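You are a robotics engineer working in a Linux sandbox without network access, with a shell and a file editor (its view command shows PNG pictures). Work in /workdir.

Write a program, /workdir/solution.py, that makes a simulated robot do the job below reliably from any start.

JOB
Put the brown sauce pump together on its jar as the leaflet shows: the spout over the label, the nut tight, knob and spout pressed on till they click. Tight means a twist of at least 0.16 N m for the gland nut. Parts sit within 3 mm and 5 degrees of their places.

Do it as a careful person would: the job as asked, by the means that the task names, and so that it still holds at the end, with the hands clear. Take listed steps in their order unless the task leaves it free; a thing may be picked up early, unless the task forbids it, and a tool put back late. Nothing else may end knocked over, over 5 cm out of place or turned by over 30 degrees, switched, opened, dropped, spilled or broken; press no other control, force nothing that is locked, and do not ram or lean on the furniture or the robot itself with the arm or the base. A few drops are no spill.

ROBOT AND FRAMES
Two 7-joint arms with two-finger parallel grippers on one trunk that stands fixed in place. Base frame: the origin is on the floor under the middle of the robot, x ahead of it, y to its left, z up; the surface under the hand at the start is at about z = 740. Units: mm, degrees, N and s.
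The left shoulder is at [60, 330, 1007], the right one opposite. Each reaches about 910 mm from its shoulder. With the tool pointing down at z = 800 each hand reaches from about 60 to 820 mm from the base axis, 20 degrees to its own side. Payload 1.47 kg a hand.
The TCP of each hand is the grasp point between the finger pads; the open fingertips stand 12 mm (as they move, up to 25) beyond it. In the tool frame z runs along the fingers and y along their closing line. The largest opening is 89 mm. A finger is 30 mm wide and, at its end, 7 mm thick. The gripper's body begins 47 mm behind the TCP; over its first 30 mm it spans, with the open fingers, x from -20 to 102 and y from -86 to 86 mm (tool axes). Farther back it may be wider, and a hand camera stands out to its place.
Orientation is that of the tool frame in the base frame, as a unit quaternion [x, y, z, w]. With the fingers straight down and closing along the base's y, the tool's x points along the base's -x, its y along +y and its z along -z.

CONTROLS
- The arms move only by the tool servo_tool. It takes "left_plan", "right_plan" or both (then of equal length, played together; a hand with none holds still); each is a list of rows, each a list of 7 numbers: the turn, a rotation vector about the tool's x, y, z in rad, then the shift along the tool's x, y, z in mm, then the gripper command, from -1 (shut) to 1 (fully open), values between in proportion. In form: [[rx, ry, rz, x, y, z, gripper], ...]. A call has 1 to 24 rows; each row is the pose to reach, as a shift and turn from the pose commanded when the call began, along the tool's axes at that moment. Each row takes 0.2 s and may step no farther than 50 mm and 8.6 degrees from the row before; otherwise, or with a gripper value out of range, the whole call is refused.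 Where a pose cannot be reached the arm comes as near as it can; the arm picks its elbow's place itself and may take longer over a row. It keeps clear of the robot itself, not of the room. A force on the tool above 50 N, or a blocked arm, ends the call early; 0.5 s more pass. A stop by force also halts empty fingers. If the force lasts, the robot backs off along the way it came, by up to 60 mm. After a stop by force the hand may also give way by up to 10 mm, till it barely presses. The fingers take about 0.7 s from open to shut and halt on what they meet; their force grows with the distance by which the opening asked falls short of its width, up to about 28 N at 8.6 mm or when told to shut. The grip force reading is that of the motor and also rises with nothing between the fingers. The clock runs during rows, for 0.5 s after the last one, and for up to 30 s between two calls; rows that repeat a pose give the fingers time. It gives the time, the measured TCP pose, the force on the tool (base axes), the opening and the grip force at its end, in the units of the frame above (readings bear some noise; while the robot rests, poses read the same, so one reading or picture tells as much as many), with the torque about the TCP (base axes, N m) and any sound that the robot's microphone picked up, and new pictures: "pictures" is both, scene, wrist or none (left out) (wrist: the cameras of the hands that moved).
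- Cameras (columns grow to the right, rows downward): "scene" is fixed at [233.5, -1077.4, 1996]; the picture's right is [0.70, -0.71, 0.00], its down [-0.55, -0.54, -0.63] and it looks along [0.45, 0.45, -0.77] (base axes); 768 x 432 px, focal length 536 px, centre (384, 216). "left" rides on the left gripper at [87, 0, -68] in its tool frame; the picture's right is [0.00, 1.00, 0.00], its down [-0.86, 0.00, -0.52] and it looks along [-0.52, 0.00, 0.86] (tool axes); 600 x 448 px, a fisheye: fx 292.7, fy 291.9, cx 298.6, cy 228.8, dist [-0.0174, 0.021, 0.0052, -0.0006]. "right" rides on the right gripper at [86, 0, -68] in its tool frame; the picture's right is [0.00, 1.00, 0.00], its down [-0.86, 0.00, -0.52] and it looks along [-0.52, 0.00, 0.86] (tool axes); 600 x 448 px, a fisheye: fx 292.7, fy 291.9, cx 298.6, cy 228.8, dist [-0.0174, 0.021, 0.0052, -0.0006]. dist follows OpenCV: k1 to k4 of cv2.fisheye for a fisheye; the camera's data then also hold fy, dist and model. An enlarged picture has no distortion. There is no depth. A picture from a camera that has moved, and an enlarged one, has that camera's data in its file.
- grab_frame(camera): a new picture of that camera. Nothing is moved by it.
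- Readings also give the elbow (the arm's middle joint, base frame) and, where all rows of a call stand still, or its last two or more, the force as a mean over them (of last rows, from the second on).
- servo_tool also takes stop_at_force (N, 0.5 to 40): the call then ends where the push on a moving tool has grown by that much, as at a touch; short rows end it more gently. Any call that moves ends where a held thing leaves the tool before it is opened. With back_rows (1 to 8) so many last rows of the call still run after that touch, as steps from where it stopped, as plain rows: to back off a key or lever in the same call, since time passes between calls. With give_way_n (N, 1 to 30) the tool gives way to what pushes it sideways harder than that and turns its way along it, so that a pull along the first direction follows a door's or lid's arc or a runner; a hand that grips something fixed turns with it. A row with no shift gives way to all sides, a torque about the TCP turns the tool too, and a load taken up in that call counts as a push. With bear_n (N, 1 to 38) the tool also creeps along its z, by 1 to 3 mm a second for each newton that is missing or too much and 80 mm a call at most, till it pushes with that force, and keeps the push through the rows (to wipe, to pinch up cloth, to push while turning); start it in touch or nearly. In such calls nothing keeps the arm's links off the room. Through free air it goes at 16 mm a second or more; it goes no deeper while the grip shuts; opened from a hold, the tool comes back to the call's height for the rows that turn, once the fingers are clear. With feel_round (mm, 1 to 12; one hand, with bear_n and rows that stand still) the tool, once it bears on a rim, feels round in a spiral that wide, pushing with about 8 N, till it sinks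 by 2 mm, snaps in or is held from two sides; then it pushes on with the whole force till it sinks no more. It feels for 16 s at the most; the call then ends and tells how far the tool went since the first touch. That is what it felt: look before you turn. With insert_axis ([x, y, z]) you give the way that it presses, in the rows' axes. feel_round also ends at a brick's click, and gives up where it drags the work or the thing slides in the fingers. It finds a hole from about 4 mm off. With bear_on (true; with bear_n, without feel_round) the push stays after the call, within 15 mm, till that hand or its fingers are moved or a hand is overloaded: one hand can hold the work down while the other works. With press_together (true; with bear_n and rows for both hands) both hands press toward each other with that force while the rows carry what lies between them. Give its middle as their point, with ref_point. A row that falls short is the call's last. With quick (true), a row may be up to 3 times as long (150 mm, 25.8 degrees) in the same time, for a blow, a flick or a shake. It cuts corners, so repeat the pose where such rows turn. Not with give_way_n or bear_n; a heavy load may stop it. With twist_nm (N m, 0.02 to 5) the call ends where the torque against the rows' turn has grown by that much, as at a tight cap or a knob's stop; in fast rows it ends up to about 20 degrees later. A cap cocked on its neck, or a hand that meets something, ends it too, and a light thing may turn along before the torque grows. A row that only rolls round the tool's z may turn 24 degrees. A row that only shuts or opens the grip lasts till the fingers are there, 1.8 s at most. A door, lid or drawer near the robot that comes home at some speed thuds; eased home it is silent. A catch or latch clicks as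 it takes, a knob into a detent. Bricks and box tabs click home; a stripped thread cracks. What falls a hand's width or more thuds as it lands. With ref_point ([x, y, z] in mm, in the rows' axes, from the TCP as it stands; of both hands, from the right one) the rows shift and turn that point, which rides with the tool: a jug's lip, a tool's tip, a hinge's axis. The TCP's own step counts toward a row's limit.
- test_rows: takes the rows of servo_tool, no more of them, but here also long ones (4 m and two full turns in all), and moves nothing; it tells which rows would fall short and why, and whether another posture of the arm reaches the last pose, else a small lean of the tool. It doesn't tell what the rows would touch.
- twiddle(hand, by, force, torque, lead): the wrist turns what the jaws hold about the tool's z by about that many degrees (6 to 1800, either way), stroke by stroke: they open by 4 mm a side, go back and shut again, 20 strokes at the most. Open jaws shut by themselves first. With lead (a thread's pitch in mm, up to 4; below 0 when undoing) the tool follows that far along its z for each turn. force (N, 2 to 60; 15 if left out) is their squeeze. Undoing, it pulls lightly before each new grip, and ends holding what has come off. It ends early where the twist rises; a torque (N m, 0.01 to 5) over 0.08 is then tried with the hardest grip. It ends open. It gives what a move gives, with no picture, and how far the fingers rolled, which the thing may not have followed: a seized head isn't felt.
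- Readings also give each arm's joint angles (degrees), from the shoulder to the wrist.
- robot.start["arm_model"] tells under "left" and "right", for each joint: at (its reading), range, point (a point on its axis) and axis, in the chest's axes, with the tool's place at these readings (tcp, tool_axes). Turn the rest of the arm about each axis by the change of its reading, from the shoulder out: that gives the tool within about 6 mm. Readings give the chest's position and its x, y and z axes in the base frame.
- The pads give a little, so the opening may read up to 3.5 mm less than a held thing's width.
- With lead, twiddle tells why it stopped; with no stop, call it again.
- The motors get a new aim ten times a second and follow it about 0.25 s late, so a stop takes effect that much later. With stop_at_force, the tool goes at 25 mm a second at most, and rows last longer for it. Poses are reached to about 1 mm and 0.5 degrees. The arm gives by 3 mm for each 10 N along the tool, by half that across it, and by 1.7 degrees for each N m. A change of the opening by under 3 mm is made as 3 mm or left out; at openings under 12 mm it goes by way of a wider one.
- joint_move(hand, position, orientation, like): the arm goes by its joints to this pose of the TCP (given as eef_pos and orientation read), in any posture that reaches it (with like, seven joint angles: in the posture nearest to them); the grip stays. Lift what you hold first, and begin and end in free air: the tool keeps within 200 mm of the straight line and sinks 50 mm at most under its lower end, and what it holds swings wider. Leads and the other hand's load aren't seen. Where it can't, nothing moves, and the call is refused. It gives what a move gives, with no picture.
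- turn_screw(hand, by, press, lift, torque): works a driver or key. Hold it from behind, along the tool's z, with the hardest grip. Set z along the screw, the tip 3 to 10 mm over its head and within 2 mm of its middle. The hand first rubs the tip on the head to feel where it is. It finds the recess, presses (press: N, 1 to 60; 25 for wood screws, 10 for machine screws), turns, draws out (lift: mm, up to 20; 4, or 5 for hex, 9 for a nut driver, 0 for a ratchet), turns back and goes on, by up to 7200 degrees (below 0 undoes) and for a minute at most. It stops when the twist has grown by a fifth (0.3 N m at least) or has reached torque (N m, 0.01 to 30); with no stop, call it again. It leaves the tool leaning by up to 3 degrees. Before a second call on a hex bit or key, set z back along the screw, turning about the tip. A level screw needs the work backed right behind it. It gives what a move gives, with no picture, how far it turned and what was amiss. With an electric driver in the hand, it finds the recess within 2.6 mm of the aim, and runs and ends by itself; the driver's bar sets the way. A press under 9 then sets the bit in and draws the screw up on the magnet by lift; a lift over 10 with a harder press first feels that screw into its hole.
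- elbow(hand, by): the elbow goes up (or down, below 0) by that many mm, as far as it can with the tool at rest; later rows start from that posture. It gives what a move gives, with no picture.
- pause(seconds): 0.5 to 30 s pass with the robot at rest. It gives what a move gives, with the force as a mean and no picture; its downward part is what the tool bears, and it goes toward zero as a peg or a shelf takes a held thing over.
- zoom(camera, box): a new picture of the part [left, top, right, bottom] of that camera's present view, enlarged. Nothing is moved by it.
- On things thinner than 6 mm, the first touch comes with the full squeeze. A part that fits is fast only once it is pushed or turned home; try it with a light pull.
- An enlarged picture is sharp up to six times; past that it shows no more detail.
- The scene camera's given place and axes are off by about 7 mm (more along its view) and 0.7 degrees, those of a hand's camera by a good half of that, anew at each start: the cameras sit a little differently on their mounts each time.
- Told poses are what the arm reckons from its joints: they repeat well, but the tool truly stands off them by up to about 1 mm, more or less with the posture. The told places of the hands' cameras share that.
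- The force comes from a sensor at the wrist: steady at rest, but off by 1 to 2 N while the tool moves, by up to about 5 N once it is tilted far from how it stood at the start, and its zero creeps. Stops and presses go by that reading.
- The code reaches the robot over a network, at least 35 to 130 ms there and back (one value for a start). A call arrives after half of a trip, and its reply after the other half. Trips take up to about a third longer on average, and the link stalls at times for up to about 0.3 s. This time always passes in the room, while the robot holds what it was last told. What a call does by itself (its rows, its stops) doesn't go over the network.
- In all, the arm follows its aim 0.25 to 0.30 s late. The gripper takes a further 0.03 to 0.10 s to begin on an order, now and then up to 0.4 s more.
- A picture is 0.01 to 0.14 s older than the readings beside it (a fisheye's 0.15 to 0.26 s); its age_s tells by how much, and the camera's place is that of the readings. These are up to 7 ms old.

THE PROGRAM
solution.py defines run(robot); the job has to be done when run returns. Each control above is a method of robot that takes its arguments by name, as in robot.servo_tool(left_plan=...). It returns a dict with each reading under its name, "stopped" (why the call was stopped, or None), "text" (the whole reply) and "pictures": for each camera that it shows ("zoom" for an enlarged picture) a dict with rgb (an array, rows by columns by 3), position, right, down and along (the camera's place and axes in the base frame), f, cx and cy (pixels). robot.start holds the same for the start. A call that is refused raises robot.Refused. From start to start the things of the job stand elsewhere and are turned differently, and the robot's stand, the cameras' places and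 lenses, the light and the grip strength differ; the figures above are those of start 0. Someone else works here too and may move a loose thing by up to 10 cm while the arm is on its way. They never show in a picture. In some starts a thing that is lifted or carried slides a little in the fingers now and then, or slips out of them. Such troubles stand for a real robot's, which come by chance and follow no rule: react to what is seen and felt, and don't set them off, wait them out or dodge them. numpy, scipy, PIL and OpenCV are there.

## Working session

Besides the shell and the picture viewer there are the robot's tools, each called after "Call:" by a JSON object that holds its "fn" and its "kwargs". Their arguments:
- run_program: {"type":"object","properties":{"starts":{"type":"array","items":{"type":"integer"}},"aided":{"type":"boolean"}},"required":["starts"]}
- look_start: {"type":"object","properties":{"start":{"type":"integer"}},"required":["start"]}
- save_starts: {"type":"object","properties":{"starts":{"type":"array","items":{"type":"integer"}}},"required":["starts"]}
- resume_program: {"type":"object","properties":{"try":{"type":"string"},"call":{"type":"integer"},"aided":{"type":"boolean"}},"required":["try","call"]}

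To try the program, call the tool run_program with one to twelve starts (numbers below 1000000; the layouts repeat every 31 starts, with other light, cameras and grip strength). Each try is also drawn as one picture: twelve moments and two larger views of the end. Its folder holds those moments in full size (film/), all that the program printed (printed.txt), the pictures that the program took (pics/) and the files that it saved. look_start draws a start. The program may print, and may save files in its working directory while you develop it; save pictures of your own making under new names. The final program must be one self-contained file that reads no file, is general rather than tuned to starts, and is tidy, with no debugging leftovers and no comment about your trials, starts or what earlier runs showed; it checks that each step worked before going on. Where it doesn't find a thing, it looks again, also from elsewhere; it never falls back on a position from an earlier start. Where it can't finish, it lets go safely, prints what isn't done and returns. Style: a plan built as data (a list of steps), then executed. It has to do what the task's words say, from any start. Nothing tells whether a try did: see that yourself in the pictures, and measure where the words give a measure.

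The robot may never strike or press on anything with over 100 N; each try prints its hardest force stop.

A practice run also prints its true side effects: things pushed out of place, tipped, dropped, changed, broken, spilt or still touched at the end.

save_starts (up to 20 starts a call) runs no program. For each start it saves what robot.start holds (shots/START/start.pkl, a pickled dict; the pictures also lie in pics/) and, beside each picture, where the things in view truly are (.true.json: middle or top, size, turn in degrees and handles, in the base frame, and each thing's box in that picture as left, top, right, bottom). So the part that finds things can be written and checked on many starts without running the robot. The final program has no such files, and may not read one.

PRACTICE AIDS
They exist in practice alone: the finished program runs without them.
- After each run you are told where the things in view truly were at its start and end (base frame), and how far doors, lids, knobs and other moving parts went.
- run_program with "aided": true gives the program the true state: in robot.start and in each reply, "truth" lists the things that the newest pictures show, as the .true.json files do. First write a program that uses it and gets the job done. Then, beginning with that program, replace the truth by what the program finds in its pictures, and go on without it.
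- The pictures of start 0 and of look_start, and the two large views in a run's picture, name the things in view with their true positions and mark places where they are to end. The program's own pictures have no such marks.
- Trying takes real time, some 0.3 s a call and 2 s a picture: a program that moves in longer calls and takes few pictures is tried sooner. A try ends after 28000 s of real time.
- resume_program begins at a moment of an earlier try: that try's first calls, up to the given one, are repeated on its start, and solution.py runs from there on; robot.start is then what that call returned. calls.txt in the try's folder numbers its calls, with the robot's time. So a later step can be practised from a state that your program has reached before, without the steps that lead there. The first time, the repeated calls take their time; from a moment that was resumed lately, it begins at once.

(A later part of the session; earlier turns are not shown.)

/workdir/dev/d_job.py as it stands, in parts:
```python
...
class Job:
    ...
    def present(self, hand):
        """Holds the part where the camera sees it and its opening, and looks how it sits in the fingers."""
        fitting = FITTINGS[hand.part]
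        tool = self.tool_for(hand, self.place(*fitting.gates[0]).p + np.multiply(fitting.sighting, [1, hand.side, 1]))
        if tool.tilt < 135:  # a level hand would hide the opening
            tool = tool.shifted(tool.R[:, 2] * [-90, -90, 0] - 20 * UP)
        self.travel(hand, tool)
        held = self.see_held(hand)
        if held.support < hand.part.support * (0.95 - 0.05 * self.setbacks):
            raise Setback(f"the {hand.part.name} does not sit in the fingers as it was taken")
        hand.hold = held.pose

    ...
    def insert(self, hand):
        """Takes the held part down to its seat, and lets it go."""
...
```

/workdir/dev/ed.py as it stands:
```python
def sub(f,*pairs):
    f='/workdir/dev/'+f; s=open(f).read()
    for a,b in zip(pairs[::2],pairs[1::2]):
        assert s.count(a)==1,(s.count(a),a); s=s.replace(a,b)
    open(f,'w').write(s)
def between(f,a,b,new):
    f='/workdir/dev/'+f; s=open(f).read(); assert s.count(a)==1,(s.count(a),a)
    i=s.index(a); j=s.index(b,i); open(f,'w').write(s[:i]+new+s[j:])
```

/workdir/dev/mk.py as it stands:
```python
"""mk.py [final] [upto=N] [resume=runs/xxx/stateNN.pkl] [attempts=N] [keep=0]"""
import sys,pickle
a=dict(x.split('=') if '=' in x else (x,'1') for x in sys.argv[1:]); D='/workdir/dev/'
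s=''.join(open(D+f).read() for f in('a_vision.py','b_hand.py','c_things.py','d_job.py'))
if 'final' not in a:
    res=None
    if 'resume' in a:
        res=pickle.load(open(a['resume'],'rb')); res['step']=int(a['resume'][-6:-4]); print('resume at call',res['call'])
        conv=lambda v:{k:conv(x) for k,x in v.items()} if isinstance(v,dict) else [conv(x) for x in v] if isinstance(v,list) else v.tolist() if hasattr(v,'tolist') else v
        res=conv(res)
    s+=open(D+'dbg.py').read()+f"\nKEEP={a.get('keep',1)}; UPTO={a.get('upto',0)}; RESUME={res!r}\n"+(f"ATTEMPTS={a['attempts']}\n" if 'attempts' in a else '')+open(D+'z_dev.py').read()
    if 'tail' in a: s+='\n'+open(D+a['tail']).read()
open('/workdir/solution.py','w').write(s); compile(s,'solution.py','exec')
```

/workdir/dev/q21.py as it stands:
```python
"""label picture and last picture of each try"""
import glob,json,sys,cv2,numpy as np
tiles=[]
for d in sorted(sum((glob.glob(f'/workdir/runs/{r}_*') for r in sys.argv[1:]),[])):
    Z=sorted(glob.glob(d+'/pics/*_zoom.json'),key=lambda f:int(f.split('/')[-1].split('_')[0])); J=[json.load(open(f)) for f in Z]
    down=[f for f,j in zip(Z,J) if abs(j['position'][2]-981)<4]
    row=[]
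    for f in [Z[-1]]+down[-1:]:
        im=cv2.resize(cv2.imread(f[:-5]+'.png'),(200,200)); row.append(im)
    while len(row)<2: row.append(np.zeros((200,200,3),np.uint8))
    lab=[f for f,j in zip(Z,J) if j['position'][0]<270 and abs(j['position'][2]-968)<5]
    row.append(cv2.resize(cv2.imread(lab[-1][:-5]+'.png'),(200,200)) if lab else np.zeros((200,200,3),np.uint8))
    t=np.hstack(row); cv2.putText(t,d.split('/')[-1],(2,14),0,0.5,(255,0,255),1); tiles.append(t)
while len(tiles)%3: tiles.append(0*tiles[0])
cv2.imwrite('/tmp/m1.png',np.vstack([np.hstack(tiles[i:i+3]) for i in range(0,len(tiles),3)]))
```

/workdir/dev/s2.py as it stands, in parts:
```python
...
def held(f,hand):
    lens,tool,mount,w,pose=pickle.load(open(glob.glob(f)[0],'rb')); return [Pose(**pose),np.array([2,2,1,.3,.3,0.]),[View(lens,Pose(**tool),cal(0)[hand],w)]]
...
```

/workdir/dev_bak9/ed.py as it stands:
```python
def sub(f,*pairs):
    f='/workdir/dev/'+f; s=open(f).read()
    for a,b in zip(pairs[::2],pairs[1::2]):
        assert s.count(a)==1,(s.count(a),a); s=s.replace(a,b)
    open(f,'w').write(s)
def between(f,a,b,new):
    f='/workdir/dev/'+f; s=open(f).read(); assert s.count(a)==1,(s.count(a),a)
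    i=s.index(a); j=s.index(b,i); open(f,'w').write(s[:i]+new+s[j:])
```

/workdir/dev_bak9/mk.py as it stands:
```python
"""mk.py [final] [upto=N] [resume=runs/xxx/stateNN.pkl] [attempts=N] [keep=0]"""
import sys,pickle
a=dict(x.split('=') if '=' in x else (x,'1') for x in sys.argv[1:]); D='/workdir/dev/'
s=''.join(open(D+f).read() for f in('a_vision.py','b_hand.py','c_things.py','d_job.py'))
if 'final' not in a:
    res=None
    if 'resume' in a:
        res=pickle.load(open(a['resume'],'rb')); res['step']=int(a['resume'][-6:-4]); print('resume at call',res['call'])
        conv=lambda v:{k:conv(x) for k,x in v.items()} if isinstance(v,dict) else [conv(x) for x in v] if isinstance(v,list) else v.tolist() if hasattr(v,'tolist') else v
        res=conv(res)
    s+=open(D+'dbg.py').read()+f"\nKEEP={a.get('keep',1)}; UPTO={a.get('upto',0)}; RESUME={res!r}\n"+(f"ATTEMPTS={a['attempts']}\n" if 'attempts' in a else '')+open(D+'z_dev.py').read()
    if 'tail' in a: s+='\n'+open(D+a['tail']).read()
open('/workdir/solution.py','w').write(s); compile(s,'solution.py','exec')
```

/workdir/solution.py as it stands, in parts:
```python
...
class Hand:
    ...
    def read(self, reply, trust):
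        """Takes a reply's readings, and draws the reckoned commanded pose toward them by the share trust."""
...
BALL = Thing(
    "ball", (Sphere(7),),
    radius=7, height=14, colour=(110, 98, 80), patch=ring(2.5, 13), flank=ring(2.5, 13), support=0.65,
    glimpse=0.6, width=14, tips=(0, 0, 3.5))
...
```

View /tmp/m1.png

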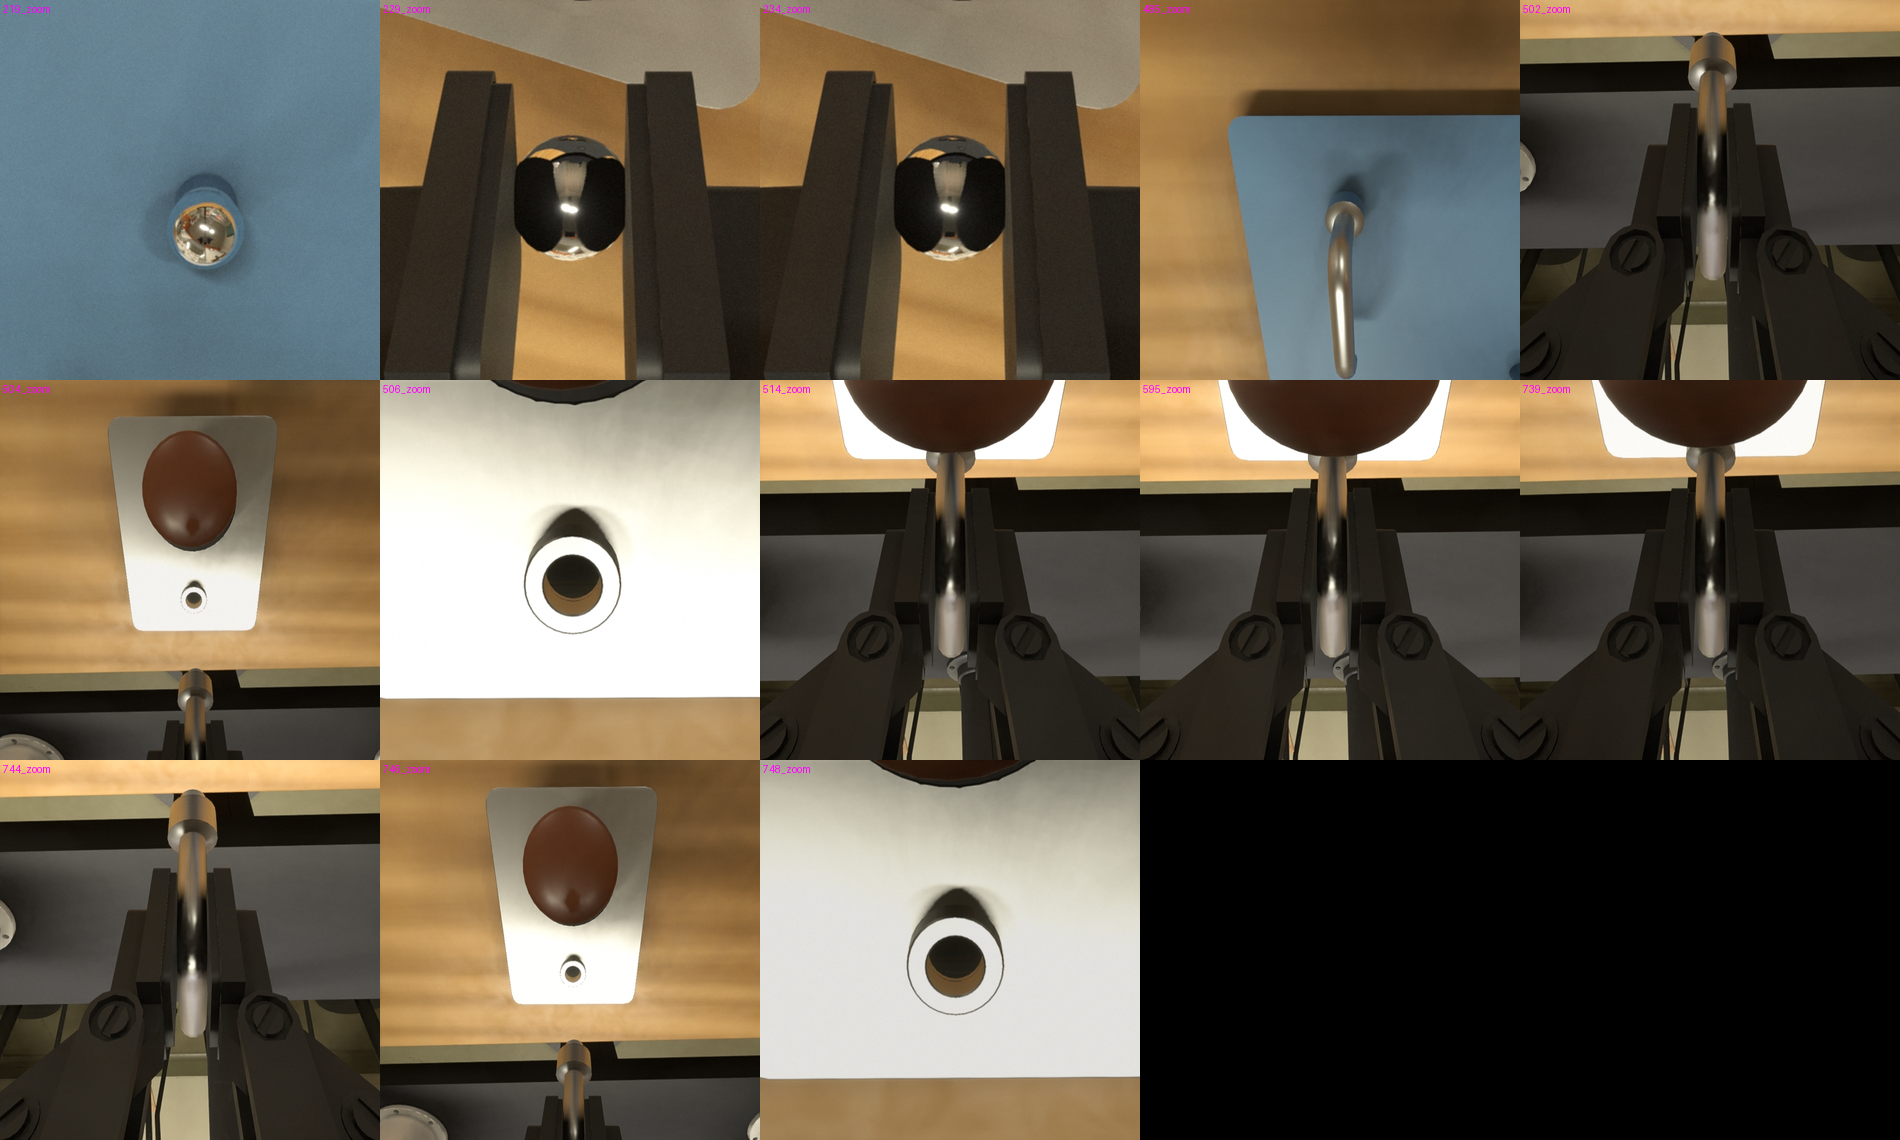

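```bash
cd /workdir; cat > /tmp/ed4.py <<'E'
import sys; sys.path.insert(0,'/workdir/dev')
from ed import *
sub('d_job.py','''        if held.support < hand.part.support * (0.95 - 0.05 * self.setbacks):
''','''        share = 0.8 if hand.part is BALL else 0.95  # the ball mirrors the fingers, which hides its outline
        if held.support < hand.part.support * (share - 0.05 * self.setbacks):
''')
E
python3 /tmp/ed4.py; python3 dev/mk.py final; awk 'length>120' solution.py; head -12 solution.py; grep -n "#" solution.py | grep -v -- "-----" | cut -c1-150; grep -n "open(\|pickle\|truth\|imwrite" solution.py
```

```text
from collections import namedtuple
from contextlib import suppress
from dataclasses import dataclass
from functools import cached_property
from itertools import product

import cv2
import numpy as np
from scipy.optimize import least_squares
from scipy.spatial.transform import Rotation

UP = np.array([0.0, 0.0, 1.0])
116:# A shape gives the points and directions of the edges that it shows to an eye.
473:    CARRYING_STEP = 10.0  # mm a row
474:    LEANS = (-28, 75)     # how far it may lean close above the table
476:    GIVE = np.array([0.15, 0.15, 0.3])  # mm for each N, along the tool's axes
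482:        self.doubt = np.array([1, 1, 4, 0.5, 0.5, 0])  # what a fit has to allow for till the camera's mount is measured
484:        self.part = self.hold = None  # what it holds, and that thing's pose in the tool's frame
485:        self.ready = False            # whether that thing can be fitted as it is held
486:        self.clicked = False          # whether a click has been heard since it took that thing
487:        self.twisted = False          # whether the arm has crept into an awkward posture
642:FALLEN = 28.0  # a thing that tilts more than this no longer stands
653:    colour: tuple = None        # its colour ...
654:    patch: np.ndarray = None    # ... at these points where it stands
655:    flank: np.ndarray = None    # ... and at these where it has fallen over
656:    period: float = 0.0         # the turn after which it looks the same; 0 if it is round
657:    wobble: float = 0.0         # how far it may lean where it is kept, in degrees
658:    support: float = 0.6        # the share of its edges that a true sighting shows ...
659:    glimpse: float = 0.52       # ... and the share that is enough where it has fallen
660:    width: float = 0.0          # the opening at which it is held
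661:    tips: tuple = (0, 0, 0)     # where the fingertips come to
662:    rocks: tuple = (0, 0)       # how far it may tip between the fingers, sideways and forward, in degrees
664:    rests: tuple = (0,)         # the tilts at which it can come to rest
665:    waist: float = 0.0          # the height at which it is taken when it has fallen over
666:    holes: tuple = ()           # a board's holes and pegs
791:# Where the boards' pegs and holes hold the parts, in the boards' frames.
808:JAR_YAW = -90.0  # the label faces the robot
809:ENTERED = 4.5    # a part that has come this far past a rim is inside it
810:TWIST = 0.3      # N m on the nut
811:PRESS = 30.0     # N; the most that a push fit gets
812:ATTEMPTS = 10    # at each step
813:SEARCHES = 3     # how often the whole table is searched in vain before a part is given up
816:# The offsets by which a part feels round for its opening. The aim is least sure along the camera's view, which is x.
827:    seat: tuple         # the place where it belongs
828:    gates: tuple        # the place of each rim that it has to pass, from the top down
829:    drop: float = 0.0   # how far above its seat it is let go
831:    sighting: tuple = (0, 0, 45)  # from the first gate to where it is held for aiming
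846:SUNK = (BALL, SPRING)         # the parts that drop to the bottom of the barrel
847:TIGHT_NUT = Pose([0, 22, 20])  # in the lid's frame
854:        self.poses = {}    # where each thing was last known to be
855:        self.astray = {}   # the parts that may lie anyhow, with the point at which they were let go or lost
856:        self.built = []    # the jar and what has been put on it
857:        self.area = None   # the free part of the table: its near edge, the leaflet's foot and its right end
858:        self.balked = []   # the grips that have failed in the present step
860:        self.setbacks = 0  # in the present step; choices vary more with each
863:    # ---- room to move
946:    # ---- finding things
1063:    # ---- parts that are not where they were
1130:            seated = part.mismatch(fit.pose, self.seat(part)) < 8  # its host's edges look much like its own there
1151:        if pose and apart(pose(part.middle), point) > 18 and not again:  # seen only at the pictures' edge
1197:    # ---- the jar
1265:    # ---- taking and letting go
1272:        across = (-hand.side * tool([[0, 0, 0], [0, 0, -247]])[:, 1]).max()  # toward the other arm
1330:        if thing.soft:  # fingers that shut fast ride up over rubber
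1399:            self.astray[part] = pose(part.middle)  # until it is in its seat
1431:        if part is SPOUT and lean > 45:  # it can't stand on the table
1457:    # ---- putting a part in
1485:        if part.soft:  # squeezed out of shape, it is known by the colour of the end that faces the camera
1519:        if tool.tilt < 135:  # a level hand would hide the opening
1523:        share = 0.8 if hand.part is BALL else 0.95  # the ball mirrors the fingers, which hides its outline
```

```bash
cd /workdir && wc -l solution.py && diff solution.py dev_bak9/solution_final.py; python3 -c "import ast;ast.parse(open('solution.py').read());print('ok')"; ls runs | tail -5
```

```text
1715 solution.py
1523,1524c1523
<         share = 0.8 if hand.part is BALL else 0.95  # the ball mirrors the fingers, which hides its outline
<         if held.support < hand.part.support * (share - 0.05 * self.setbacks):
---
>         if held.support < hand.part.support * (0.95 - 0.05 * self.setbacks):
ok
066_start4003
066_start5004
066_start6005
066_start7006
066_start8007
```

Call:
{"fn": "run_program", "kwargs": {"starts": [9008,10009,11010,12011,13012,14013,15014,16015,17016,18017,19018,20019]}}

```text
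start 9008: the program ran to its end; ended at 756 s after 463 calls; force stops 0; side effects: none; picture: runs/067_start9008/film.png
truly, at the start (base frame, mm): brown sauce jar middle [627.0, 107.0, 787.0], turned -127.0 degrees; sauce pump lid middle [655.0, 330.0, 774.0], turned -90.0 degrees; barrel seal middle [474.0, -70.0, 765.0], turned -88.0 degrees; pump barrel middle [379.0, 320.0, 797.0], turned 43.0 degrees; valve ball middle [520.0, 300.0, 774.0], turned -90.0 degrees; pump spring middle [579.0, -191.0, 790.0], turned -88.0 degrees; pump plunger middle [669.0, -187.0, 795.0], turned -88.0 degrees; rod guide middle [477.0, -140.0, 768.0], turned -88.0 degrees; gland nut middle [550.0, -87.0, 780.0], turned -88.0 degrees; plunger knob middle [485.0, -208.0, 774.0], turned -88.0 degrees; pump spout middle [638.0, -78.0, 784.0], turned -88.0 degrees; blue drying board middle [610.0, 350.0, 754.0], turned -90.0 degrees; blue peg board middle [577.0, -136.0, 761.0], turned -88.0 degrees
truly, at the end (base frame, mm): brown sauce jar middle [384.0, 65.0, 787.0], turned -91.0 degrees; sauce pump lid middle [386.0, 65.0, 841.0], turned -91.0 degrees; barrel seal middle [408.0, 64.0, 852.0], turned -89.0 degrees; pump barrel middle [407.0, 65.0, 815.0], turned 39.0 degrees; valve ball middle [407.0, 65.0, 770.0], turned -67.0 degrees; pump spring middle [407.0, 65.0, 794.0], turned -112.0 degrees; pump plunger middle [408.0, 65.0, 873.0], turned -88.0 degrees; rod guide middle [408.0, 66.0, 874.0], turned -86.0 degrees; gland nut middle [408.0, 65.0, 867.0], turned -88.0 degrees; plunger knob middle [408.0, 65.0, 925.0], turned -87.0 degrees; pump spout middle [314.0, 66.0, 878.0], turned -91.0 degrees; blue drying board middle [610.0, 350.0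, 754.0], turned -90.0 degrees; blue peg board middle [577.0, -136.0, 761.0], turned -88.0 degrees
The pump is put together.

start 10009: the program ran to its end; ended at 903 s after 550 calls; force stops 0; side effects: none; picture: runs/067_start10009/film.png
truly, at the start (base frame, mm): brown sauce jar middle [540.0, 84.0, 787.0], turned -24.0 degrees; sauce pump lid middle [655.0, 280.0, 774.0], turned -90.0 degrees; barrel seal middle [511.0, -150.0, 765.0], turned -93.0 degrees; pump barrel middle [399.0, 253.0, 797.0], turned -23.0 degrees; valve ball middle [520.0, 250.0, 774.0], turned -90.0 degrees; pump spring middle [604.0, -281.0, 790.0], turned -93.0 degrees; pump plunger middle [693.0, -286.0, 795.0], turned -93.0 degrees; rod guide middle [507.0, -220.0, 768.0], turned -93.0 degrees; gland nut middle [585.0, -175.0, 780.0], turned -93.0 degrees; plunger knob middle [508.0, -288.0, 774.0], turned -93.0 degrees; pump spout middle [674.0, -175.0, 784.0], turned -93.0 degrees; blue peg board middle [607.0, -226.0, 761.0], turned -93.0 degrees
truly, at the end (base frame, mm): brown sauce jar middle [394.0, 37.0, 787.0], turned -90.0 degrees; sauce pump lid middle [394.0, 38.0, 841.0], turned -89.0 degrees; barrel seal middle [415.0, 39.0, 852.0], turned -91.0 degrees; pump barrel middle [415.0, 38.0, 815.0], turned -23.0 degrees; valve ball middle [415.0, 38.0, 770.0], turned -129.0 degrees; pump plunger middle [416.0, 39.0, 873.0], turned -92.0 degrees; rod guide middle [416.0, 39.0, 874.0], turned -93.0 degrees; gland nut middle [416.0, 38.0, 867.0], turned -91.0 degrees; plunger knob middle [416.0, 38.0, 925.0], turned -94.0 degrees; pump spout middle [322.0, 36.0, 878.0], turned -88.0 degrees; blue drying board middle [610.0, 300.0, 754.0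], turned -90.0 degrees; blue peg board middle [607.0, -226.0, 761.0], turned -93.0 degrees
put the seal in the neck: the seal does not sit in its place
The pump is put together.

start 11010: the program ran to its end; ended at 857 s after 557 calls; force stops 0; side effects: none; picture: runs/067_start11010/film.png
truly, at the start (base frame, mm): brown sauce jar middle [649.0, -72.0, 787.0], turned 88.0 degrees; sauce pump lid middle [717.0, 170.0, 774.0], turned -71.0 degrees; barrel seal middle [564.0, -215.0, 765.0], turned -84.0 degrees; pump barrel middle [502.0, 249.0, 797.0], turned -52.0 degrees; valve ball middle [598.0, 99.0, 774.0], turned -71.0 degrees; pump spring middle [677.0, -328.0, 790.0], turned -84.0 degrees; pump plunger middle [766.0, -319.0, 795.0], turned -84.0 degrees; rod guide middle [571.0, -285.0, 768.0], turned -84.0 degrees; gland nut middle [641.0, -227.0, 780.0], turned -84.0 degrees; plunger knob middle [584.0, -352.0, 774.0], turned -84.0 degrees; pump spout middle [728.0, -212.0, 784.0], turned -84.0 degrees; blue peg board middle [671.0, -274.0, 761.0], turned -84.0 degrees; blue drying board middle [668.0, 175.0, 754.0], turned -71.0 degrees
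truly, at the end (base frame, mm): brown sauce jar middle [394.0, 35.0, 787.0], turned -90.0 degrees; sauce pump lid middle [394.0, 35.0, 841.0], turned -89.0 degrees; barrel seal middle [416.0, 36.0, 852.0], turned -91.0 degrees; pump barrel middle [416.0, 36.0, 815.0], turned -51.0 degrees; valve ball middle [416.0, 36.0, 770.0], turned -51.0 degrees; pump spring middle [417.0, 35.0, 794.0], turned -88.0 degrees; pump plunger middle [417.0, 36.0, 873.0], turned -79.0 degrees; rod guide middle [416.0, 36.0, 874.0], turned -65.0 degrees; gland nut middle [416.0, 36.0, 867.0], turned -87.0 degrees; plunger knob middle [417.0, 36.0, 925.0], turned -76.0 degrees; pump spout middle [323.0, 35.0, 878.0], turned -89.0 degrees; blue peg board middle [671.0, -274.0, 761.0], turned -84.0 degrees
The pump is put together.

start 12011: the program ran to its end; ended at 730 s after 458 calls; force stops 0; side effects: none; picture: runs/067_start12011/film.png
truly, at the start (base frame, mm): brown sauce jar middle [606.0, 210.0, 787.0], turned -149.0 degrees; sauce pump lid middle [655.0, 430.0, 774.0], turned -90.0 degrees; barrel seal middle [487.0, 50.0, 765.0], turned -107.0 degrees; pump barrel middle [396.0, 417.0, 797.0], turned 114.0 degrees; valve ball middle [520.0, 400.0, 774.0], turned -90.0 degrees; pump spring middle [547.0, -99.0, 790.0], turned -107.0 degrees; pump plunger middle [633.0, -125.0, 795.0], turned -107.0 degrees; rod guide middle [467.0, -17.0, 768.0], turned -107.0 degrees; gland nut middle [553.0, 9.0, 780.0], turned -107.0 degrees; plunger knob middle [452.0, -83.0, 774.0], turned -107.0 degrees; pump spout middle [639.0, -12.0, 784.0], turned -107.0 degrees; blue peg board middle [563.0, -46.0, 761.0], turned -107.0 degrees; blue drying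 board middle [610.0, 450.0, 754.0], turned -90.0 degrees
truly, at the end (base frame, mm): brown sauce jar middle [374.0, 155.0, 787.0], turned -90.0 degrees; sauce pump lid middle [375.0, 154.0, 841.0], turned -90.0 degrees; barrel seal middle [397.0, 153.0, 852.0], turned 59.0 degrees; pump barrel middle [397.0, 154.0, 815.0], turned 96.0 degrees; valve ball middle [397.0, 154.0, 770.0], turned -96.0 degrees; pump spring middle [398.0, 154.0, 794.0], turned -99.0 degrees; pump plunger middle [397.0, 154.0, 873.0], turned -106.0 degrees; rod guide middle [397.0, 154.0, 874.0], turned -107.0 degrees; gland nut middle [397.0, 154.0, 867.0], turned -102.0 degrees; plunger knob middle [397.0, 154.0, 925.0], turned -107.0 degrees; pump spout middle [304.0, 154.0, 878.0], turned -90.0 degrees; blue drying board middle [610.0, 450.0, 754.0], turned -90.0 degrees
The pump is put together.

start 13012: the program ran to its end; ended at 1943 s after 992 calls; force stops 0; side effects: pump knob is still touched; picture: runs/067_start13012/film.png
truly, at the start (base frame, mm): brown sauce jar middle [593.0, -56.0, 787.0], turned -106.0 degrees; sauce pump lid middle [654.0, 257.0, 774.0], turned -89.0 degrees; barrel seal middle [465.0, -231.0, 765.0], turned -82.0 degrees; pump barrel middle [453.0, 223.0, 797.0], turned 14.0 degrees; valve ball middle [520.0, 225.0, 774.0], turned -89.0 degrees; pump spring middle [582.0, -340.0, 790.0], turned -82.0 degrees; pump plunger middle [671.0, -327.0, 795.0], turned -82.0 degrees; rod guide middle [475.0, -300.0, 768.0], turned -82.0 degrees; gland nut middle [542.0, -240.0, 780.0], turned -82.0 degrees; plunger knob middle [490.0, -366.0, 774.0], turned -82.0 degrees; pump spout middle [629.0, -222.0, 784.0], turned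 -82.0 degrees; blue peg board middle [574.0, -285.0, 761.0], turned -82.0 degrees
truly, at the end (base frame, mm): brown sauce jar middle [395.0, 33.0, 787.0], turned -91.0 degrees; sauce pump lid middle [396.0, 33.0, 841.0], turned -91.0 degrees; gland nut middle [418.0, 33.0, 867.0], turned -82.0 degrees; plunger knob middle [150.0, -69.0, 754.0], turned 36.0 degrees; pump spout middle [629.0, -222.0, 784.0], turned -82.0 degrees; blue peg board middle [574.0, -285.0, 761.0], turned -82.0 degrees; blue drying board middle [609.0, 276.0, 754.0], turned -89.0 degrees
slide the guide down the rod: the rod guide has slipped out of the fingers
press the knob on: the knob has slipped out of the fingers
press the knob on: the knob has slipped out of the fingers
press the knob on: the knob is not to be seen
press the knob on: the knob is not to be seen
press the knob on: the knob is not to be seen
Not done: press the knob on; press the spout in; take the hands away

start 14013: the program ran to its end; ended at 802 s after 506 calls; force stops 0; side effects: none; picture: runs/067_start14013/film.png
truly, at the start (base frame, mm): brown sauce jar middle [544.0, 160.0, 787.0], turned 84.0 degrees; sauce pump lid middle [609.0, 362.0, 774.0], turned -114.0 degrees; barrel seal middle [487.0, -17.0, 765.0], turned -81.0 degrees; pump barrel middle [442.0, 483.0, 797.0], turned 52.0 degrees; valve ball middle [473.0, 389.0, 774.0], turned -114.0 degrees; pump spring middle [605.0, -124.0, 790.0], turned -81.0 degrees; pump plunger middle [694.0, -110.0, 795.0], turned -81.0 degrees; rod guide middle [498.0, -86.0, 768.0], turned -81.0 degrees; gland nut middle [564.0, -24.0, 780.0], turned -81.0 degrees; plunger knob middle [514.0, -152.0, 774.0], turned -81.0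 degrees; pump spout middle [651.0, -5.0, 784.0], turned -81.0 degrees; blue peg board middle [597.0, -70.0, 761.0], turned -81.0 degrees; blue drying board middle [576.0, 399.0, 754.0], turned -114.0 degrees
truly, at the end (base frame, mm): brown sauce jar middle [374.0, 115.0, 787.0], turned -89.0 degrees; sauce pump lid middle [374.0, 115.0, 841.0], turned -90.0 degrees; barrel seal middle [395.0, 115.0, 852.0], turned -90.0 degrees; pump barrel middle [395.0, 114.0, 815.0], turned 26.0 degrees; valve ball middle [395.0, 114.0, 770.0], turned -40.0 degrees; pump spring middle [395.0, 115.0, 794.0], turned -96.0 degrees; pump plunger middle [395.0, 115.0, 874.0], turned -78.0 degrees; rod guide middle [395.0, 115.0, 874.0], turned -71.0 degrees; gland nut middle [396.0, 115.0, 867.0], turned 33.0 degrees; plunger knob middle [395.0, 115.0, 925.0], turned -81.0 degrees; pump spout middle [303.0, 115.0, 878.0], turned -89.0 degrees; blue drying board middle [576.0, 399.0, 754.0], turned -114.0 degrees
The pump is put together.

start 15014: the program ran to its end; ended at 929 s after 550 calls; force stops 0; side effects: none; picture: runs/067_start15014/film.png
truly, at the start (base frame, mm): brown sauce jar middle [710.0, 105.0, 787.0], turned 32.0 degrees; sauce pump lid middle [755.0, 330.0, 774.0], turned -90.0 degrees; barrel seal middle [597.0, -64.0, 765.0], turned -103.0 degrees; pump barrel middle [435.0, 282.0, 797.0], turned 167.0 degrees; valve ball middle [620.0, 300.0, 774.0], turned -90.0 degrees; pump spring middle [667.0, -208.0, 790.0], turned -103.0 degrees; pump plunger middle [754.0, -229.0, 795.0], turned -103.0 degrees; rod guide middle [581.0, -132.0, 768.0], turned -103.0 degrees; gland nut middle [666.0, -100.0, 780.0], turned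 -103.0 degrees; plunger knob middle [571.0, -200.0, 774.0], turned -103.0 degrees; pump spout middle [753.0, -115.0, 784.0], turned -103.0 degrees
truly, at the end (base frame, mm): brown sauce jar middle [394.0, 36.0, 787.0], turned -90.0 degrees; sauce pump lid middle [394.0, 36.0, 841.0], turned -91.0 degrees; barrel seal middle [416.0, 36.0, 852.0], turned -100.0 degrees; pump barrel middle [415.0, 35.0, 815.0], turned 166.0 degrees; valve ball middle [415.0, 35.0, 770.0], turned -107.0 degrees; pump plunger middle [416.0, 36.0, 873.0], turned -103.0 degrees; rod guide middle [415.0, 36.0, 874.0], turned -105.0 degrees; gland nut middle [416.0, 36.0, 867.0], turned -100.0 degrees; plunger knob middle [416.0, 36.0, 925.0], turned -102.0 degrees; pump spout middle [322.0, 36.0, 878.0], turned -90.0 degrees
lay the lid on the jar: the fingers missed the lid
The pump is put together.

start 16015: the program ran to its end; ended at 806 s after 485 calls; force stops 0; side effects: none; picture: runs/067_start16015/film.png
truly, at the start (base frame, mm): brown sauce jar middle [644.0, 70.0, 787.0], turned -62.0 degrees; sauce pump lid middle [755.0, 280.0, 774.0], turned -90.0 degrees; barrel seal middle [569.0, -145.0, 765.0], turned -86.0 degrees; pump barrel middle [529.0, 262.0, 797.0], turned -119.0 degrees; valve ball middle [620.0, 250.0, 774.0], turned -90.0 degrees; pump spring middle [678.0, -262.0, 790.0], turned -86.0 degrees; pump plunger middle [768.0, -255.0, 795.0], turned -86.0 degrees; rod guide middle [574.0, -214.0, 768.0], turned -86.0 degrees; gland nut middle [645.0, -159.0, 780.0], turned -86.0 degrees; plunger knob middle [584.0, -282.0, 774.0], turned -86.0 degrees; pump spout middle [733.0, -147.0, 784.0], turned -86.0 degrees; blue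 peg board middle [674.0, -207.0, 761.0], turned -86.0 degrees; blue drying board middle [710.0, 300.0, 754.0], turned -90.0 degrees
truly, at the end (base frame, mm): brown sauce jar middle [394.0, 36.0, 787.0], turned -89.0 degrees; sauce pump lid middle [395.0, 37.0, 841.0], turned -88.0 degrees; barrel seal middle [418.0, 38.0, 852.0], turned -86.0 degrees; pump barrel middle [418.0, 38.0, 815.0], turned -118.0 degrees; valve ball middle [418.0, 38.0, 770.0], turned 9.0 degrees; pump spring middle [418.0, 38.0, 794.0], turned -107.0 degrees; pump plunger middle [418.0, 38.0, 873.0], turned -88.0 degrees; rod guide middle [417.0, 38.0, 874.0], turned -65.0 degrees; gland nut middle [417.0, 37.0, 867.0], turned -89.0 degrees; plunger knob middle [418.0, 38.0, 925.0], turned -85.0 degrees; pump spout middle [324.0, 34.0, 878.0], turned -88.0 degrees
The pump is put together.

start 17016: the program ran to its end; ended at 736 s after 465 calls; force stops 0; side effects: none; picture: runs/067_start17016/film.png
truly, at the start (base frame, mm): brown sauce jar middle [661.0, 220.0, 787.0], turned -122.0 degrees; sauce pump lid middle [705.0, 430.0, 774.0], turned -90.0 degrees; barrel seal middle [529.0, 54.0, 765.0], turned -101.0 degrees; pump barrel middle [427.0, 406.0, 797.0], turned -150.0 degrees; valve ball middle [570.0, 400.0, 774.0], turned -90.0 degrees; pump spring middle [602.0, -88.0, 790.0], turned -101.0 degrees; pump plunger middle [691.0, -106.0, 795.0], turned -101.0 degrees; rod guide middle [515.0, -15.0, 768.0], turned -101.0 degrees; gland nut middle [598.0, 20.0, 780.0], turned -101.0 degrees; plunger knob middle [507.0, -83.0, 774.0], turned -101.0 degrees; pump spout middle [686.0, 7.0, 784.0], turned -101.0 degrees; blue peg board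 middle [613.0, -34.0, 761.0], turned -101.0 degrees; blue drying board middle [660.0, 450.0, 754.0], turned -90.0 degrees
truly, at the end (base frame, mm): brown sauce jar middle [375.0, 55.0, 787.0], turned -90.0 degrees; sauce pump lid middle [376.0, 55.0, 841.0], turned -90.0 degrees; barrel seal middle [398.0, 55.0, 852.0], turned -65.0 degrees; pump barrel middle [398.0, 55.0, 815.0], turned -166.0 degrees; valve ball middle [398.0, 55.0, 770.0], turned -102.0 degrees; pump spring middle [398.0, 55.0, 794.0], turned -84.0 degrees; pump plunger middle [398.0, 55.0, 873.0], turned -100.0 degrees; rod guide middle [398.0, 55.0, 874.0], turned -42.0 degrees; gland nut middle [398.0, 55.0, 867.0], turned -95.0 degrees; plunger knob middle [398.0, 55.0, 925.0], turned -101.0 degrees; pump spout middle [304.0, 54.0, 878.0], turned -89.0 degrees; blue drying board middle [660.0, 450.0, 754.0], turned -90.0 degrees
The pump is put together.

start 18017: the program ran to its end; ended at 807 s after 484 calls; force stops 0; side effects: none; picture: runs/067_start18017/film.png
truly, at the start (base frame, mm): brown sauce jar middle [554.0, 128.0, 787.0], turned 5.0 degrees; sauce pump lid middle [622.0, 316.0, 774.0], turned -97.0 degrees; barrel seal middle [486.0, -43.0, 765.0], turned -90.0 degrees; pump barrel middle [382.0, 401.0, 797.0], turned 178.0 degrees; valve ball middle [484.0, 302.0, 774.0], turned -97.0 degrees; pump spring middle [586.0, -168.0, 790.0], turned -90.0 degrees; pump plunger middle [676.0, -169.0, 795.0], turned -90.0 degrees; rod guide middle [486.0, -113.0, 768.0], turned -90.0 degrees; gland nut middle [561.0, -63.0, 780.0], turned -90.0 degrees; plunger knob middle [491.0, -181.0, 774.0], turned -90.0 degrees; pump spout middle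 [650.0, -59.0, 784.0], turned -90.0 degrees; blue drying board middle [579.0, 341.0, 754.0], turned -97.0 degrees; blue peg board middle [586.0, -113.0, 761.0], turned -90.0 degrees
truly, at the end (base frame, mm): brown sauce jar middle [383.0, 75.0, 787.0], turned -90.0 degrees; sauce pump lid middle [384.0, 76.0, 841.0], turned -90.0 degrees; barrel seal middle [406.0, 76.0, 852.0], turned -91.0 degrees; pump barrel middle [406.0, 76.0, 815.0], turned 160.0 degrees; valve ball middle [406.0, 76.0, 770.0], turned -98.0 degrees; pump spring middle [406.0, 77.0, 794.0], turned -90.0 degrees; pump plunger middle [406.0, 76.0, 873.0], turned -91.0 degrees; rod guide middle [406.0, 76.0, 874.0], turned -89.0 degrees; gland nut middle [406.0, 76.0, 867.0], turned -91.0 degrees; plunger knob middle [406.0, 76.0, 925.0], turned -90.0 degrees; pump spout middle [312.0, 77.0, 878.0], turned -91.0 degrees; blue drying board middle [579.0, 341.0, 754.0], turned -97.0 degrees
The pump is put together.

start 19018: the program ran to its end; ended at 837 s after 494 calls; force stops 0; side effects: none; picture: runs/067_start19018/film.png
truly, at the start (base frame, mm): brown sauce jar middle [678.0, 33.0, 787.0], turned 9.0 degrees; sauce pump lid middle [720.0, 316.0, 774.0], turned -75.0 degrees; barrel seal middle [591.0, -148.0, 765.0], turned -91.0 degrees; pump barrel middle [540.0, 416.0, 797.0], turned 77.0 degrees; valve ball middle [598.0, 252.0, 774.0], turned -75.0 degrees; pump spring middle [688.0, -275.0, 790.0], turned -91.0 degrees; pump plunger middle [778.0, -277.0, 795.0], turned -91.0 degrees; rod guide middle [589.0, -218.0, 768.0], turned -91.0 degrees; gland nut middle [665.0, -170.0, 780.0], turned -91.0 degrees; plunger knob middle [592.0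, -286.0, 774.0], turned -91.0 degrees; pump spout middle [754.0, -167.0, 784.0], turned -91.0 degrees; blue peg board middle [689.0, -220.0, 761.0], turned -91.0 degrees
truly, at the end (base frame, mm): brown sauce jar middle [395.0, 36.0, 787.0], turned -90.0 degrees; sauce pump lid middle [396.0, 36.0, 841.0], turned -90.0 degrees; barrel seal middle [418.0, 36.0, 852.0], turned -90.0 degrees; pump barrel middle [418.0, 37.0, 815.0], turned 62.0 degrees; valve ball middle [418.0, 37.0, 770.0], turned -80.0 degrees; pump spring middle [418.0, 36.0, 794.0], turned -90.0 degrees; pump plunger middle [418.0, 36.0, 873.0], turned -91.0 degrees; rod guide middle [418.0, 36.0, 874.0], turned -87.0 degrees; gland nut middle [418.0, 35.0, 867.0], turned -89.0 degrees; plunger knob middle [418.0, 36.0, 925.0], turned -91.0 degrees; pump spout middle [324.0, 36.0, 878.0], turned -90.0 degrees; blue drying board middle [672.0, 323.0, 754.0], turned -75.0 degrees
The pump is put together.

start 20019: the program ran to its end; ended at 1152 s after 687 calls; force stops 0; side effects: none; picture: runs/067_start20019/film.png
truly, at the start (base frame, mm): brown sauce jar middle [710.0, 96.0, 787.0], turned -128.0 degrees; sauce pump lid middle [701.0, 341.0, 774.0], turned -87.0 degrees; barrel seal middle [515.0, -102.0, 765.0], turned -83.0 degrees; pump barrel middle [396.0, 325.0, 797.0], turned -65.0 degrees; valve ball middle [567.0, 304.0, 774.0], turned -87.0 degrees; pump spring middle [629.0, -215.0, 790.0], turned -83.0 degrees; pump plunger middle [718.0, -204.0, 795.0], turned -83.0 degrees; rod guide middle [523.0, -172.0, 768.0], turned -83.0 degrees; gland nut middle [592.0, -113.0, 780.0], turned -83.0 degrees; plunger knob middle [536.0, -239.0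, 774.0], turned -83.0 degrees; pump spout middle [679.0, -98.0, 784.0], turned -83.0 degrees; blue drying board middle [655.0, 359.0, 754.0], turned -87.0 degrees; blue peg board middle [622.0, -160.0, 761.0], turned -83.0 degrees
truly, at the end (base frame, mm): brown sauce jar middle [393.0, 33.0, 787.0], turned -92.0 degrees; sauce pump lid middle [394.0, 34.0, 841.0], turned -92.0 degrees; pump barrel middle [415.0, 34.0, 815.0], turned -70.0 degrees; valve ball middle [415.0, 34.0, 770.0], turned -88.0 degrees; pump plunger middle [415.0, 34.0, 873.0], turned -93.0 degrees; rod guide middle [415.0, 34.0, 874.0], turned -41.0 degrees; gland nut middle [416.0, 34.0, 867.0], turned -80.0 degrees; plunger knob middle [415.0, 34.0, 925.0], turned -83.0 degrees; pump spout middle [322.0, 36.0, 878.0], turned -91.0 degrees; blue drying board middle [655.0, 359.0, 754.0], turned -87.0 degrees
put the seal in the neck: the seal does not sit in its place
The pump is put together.
```

```bash
cd /workdir && python3 dev/q21.py 067; cat runs/067_start13012/printed.txt; tail -150 runs/067_start13012/calls.txt | cut -c1-160 | head -60; ls runs/067_start13012/pics | tail -40
```

```text
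slide the guide down the rod: the rod guide has slipped out of the fingers
press the knob on: the knob has slipped out of the fingers
press the knob on: the knob has slipped out of the fingers
press the knob on: the knob is not to be seen
press the knob on: the knob is not to be seen
press the knob on: the knob is not to be seen
Not done: press the knob on; press the spout in; take the hands away
843 1624.9 s servo_tool
844 1626.0 s pause
845 1626.1 s grab_frame
846 1630.5 s servo_tool
847 1631.6 s pause
848 1631.7 s grab_frame
849 1636.6 s servo_tool
850 1637.8 s pause
851 1637.9 s grab_frame
852 1643.3 s servo_tool
853 1646.2 s servo_tool
854 1647.3 s pause
855 1647.4 s grab_frame
856 1652.4 s servo_tool
857 1656.0 s servo_tool
858 1657.2 s pause
859 1657.3 s grab_frame
860 1662.3 s servo_tool
861 1665.7 s servo_tool
862 1666.8 s pause
863 1667.0 s grab_frame
864 1672.5 s servo_tool
865 1673.6 s pause
866 1673.7 s grab_frame
867 1678.3 s servo_tool
868 1679.5 s pause
869 1679.6 s grab_frame
870 1684.0 s servo_tool
871 1689.0 s servo_tool
872 1690.2 s pause
873 1690.3 s zoom
874 1692.5 s servo_tool
875 1693.7 s pause
876 1693.8 s zoom
877 1697.4 s servo_tool
878 1698.5 s pause
879 1698.7 s zoom
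880 1701.3 s servo_tool
881 1702.5 s pause
882 1702.6 s zoom
883 1711.0 s servo_tool
884 1712.2 s pause
885 1712.3 s zoom
886 1714.3 s servo_tool
887 1715.5 s pause
888 1715.6 s zoom
889 1718.7 s servo_tool
890 1719.8 s pause
891 1719.9 s zoom
892 1721.8 s servo_tool
893 1722.9 s pause
894 1723.0 s zoom
895 1733.9 s servo_tool
896 1735.5 s servo_tool
897 1736.6 s pause
898 1736.8 s zoom
899 1738.8 s servo_tool
900 1739.9 s pause
901 1740.1 s zoom
902 1743.1 s servo_tool
939_zoom.json
939_zoom.png
942_zoom.json
942_zoom.png
945_zoom.json
945_zoom.png
948_zoom.json
948_zoom.png
951_zoom.json
951_zoom.png
954_zoom.json
954_zoom.png
957_zoom.json
957_zoom.png
961_zoom.json
961_zoom.png
964_zoom.json
964_zoom.png
967_zoom.json
967_zoom.png
971_zoom.json
971_zoom.png
974_zoom.json
974_zoom.png
977_zoom.json
977_zoom.png
980_zoom.json
980_zoom.png
983_zoom.json
983_zoom.png
986_zoom.json
986_zoom.png
989_zoom.json
989_zoom.png
992_zoom.json
992_zoom.png
995_zoom.json
995_zoom.png
998_zoom.json
998_zoom.png
```

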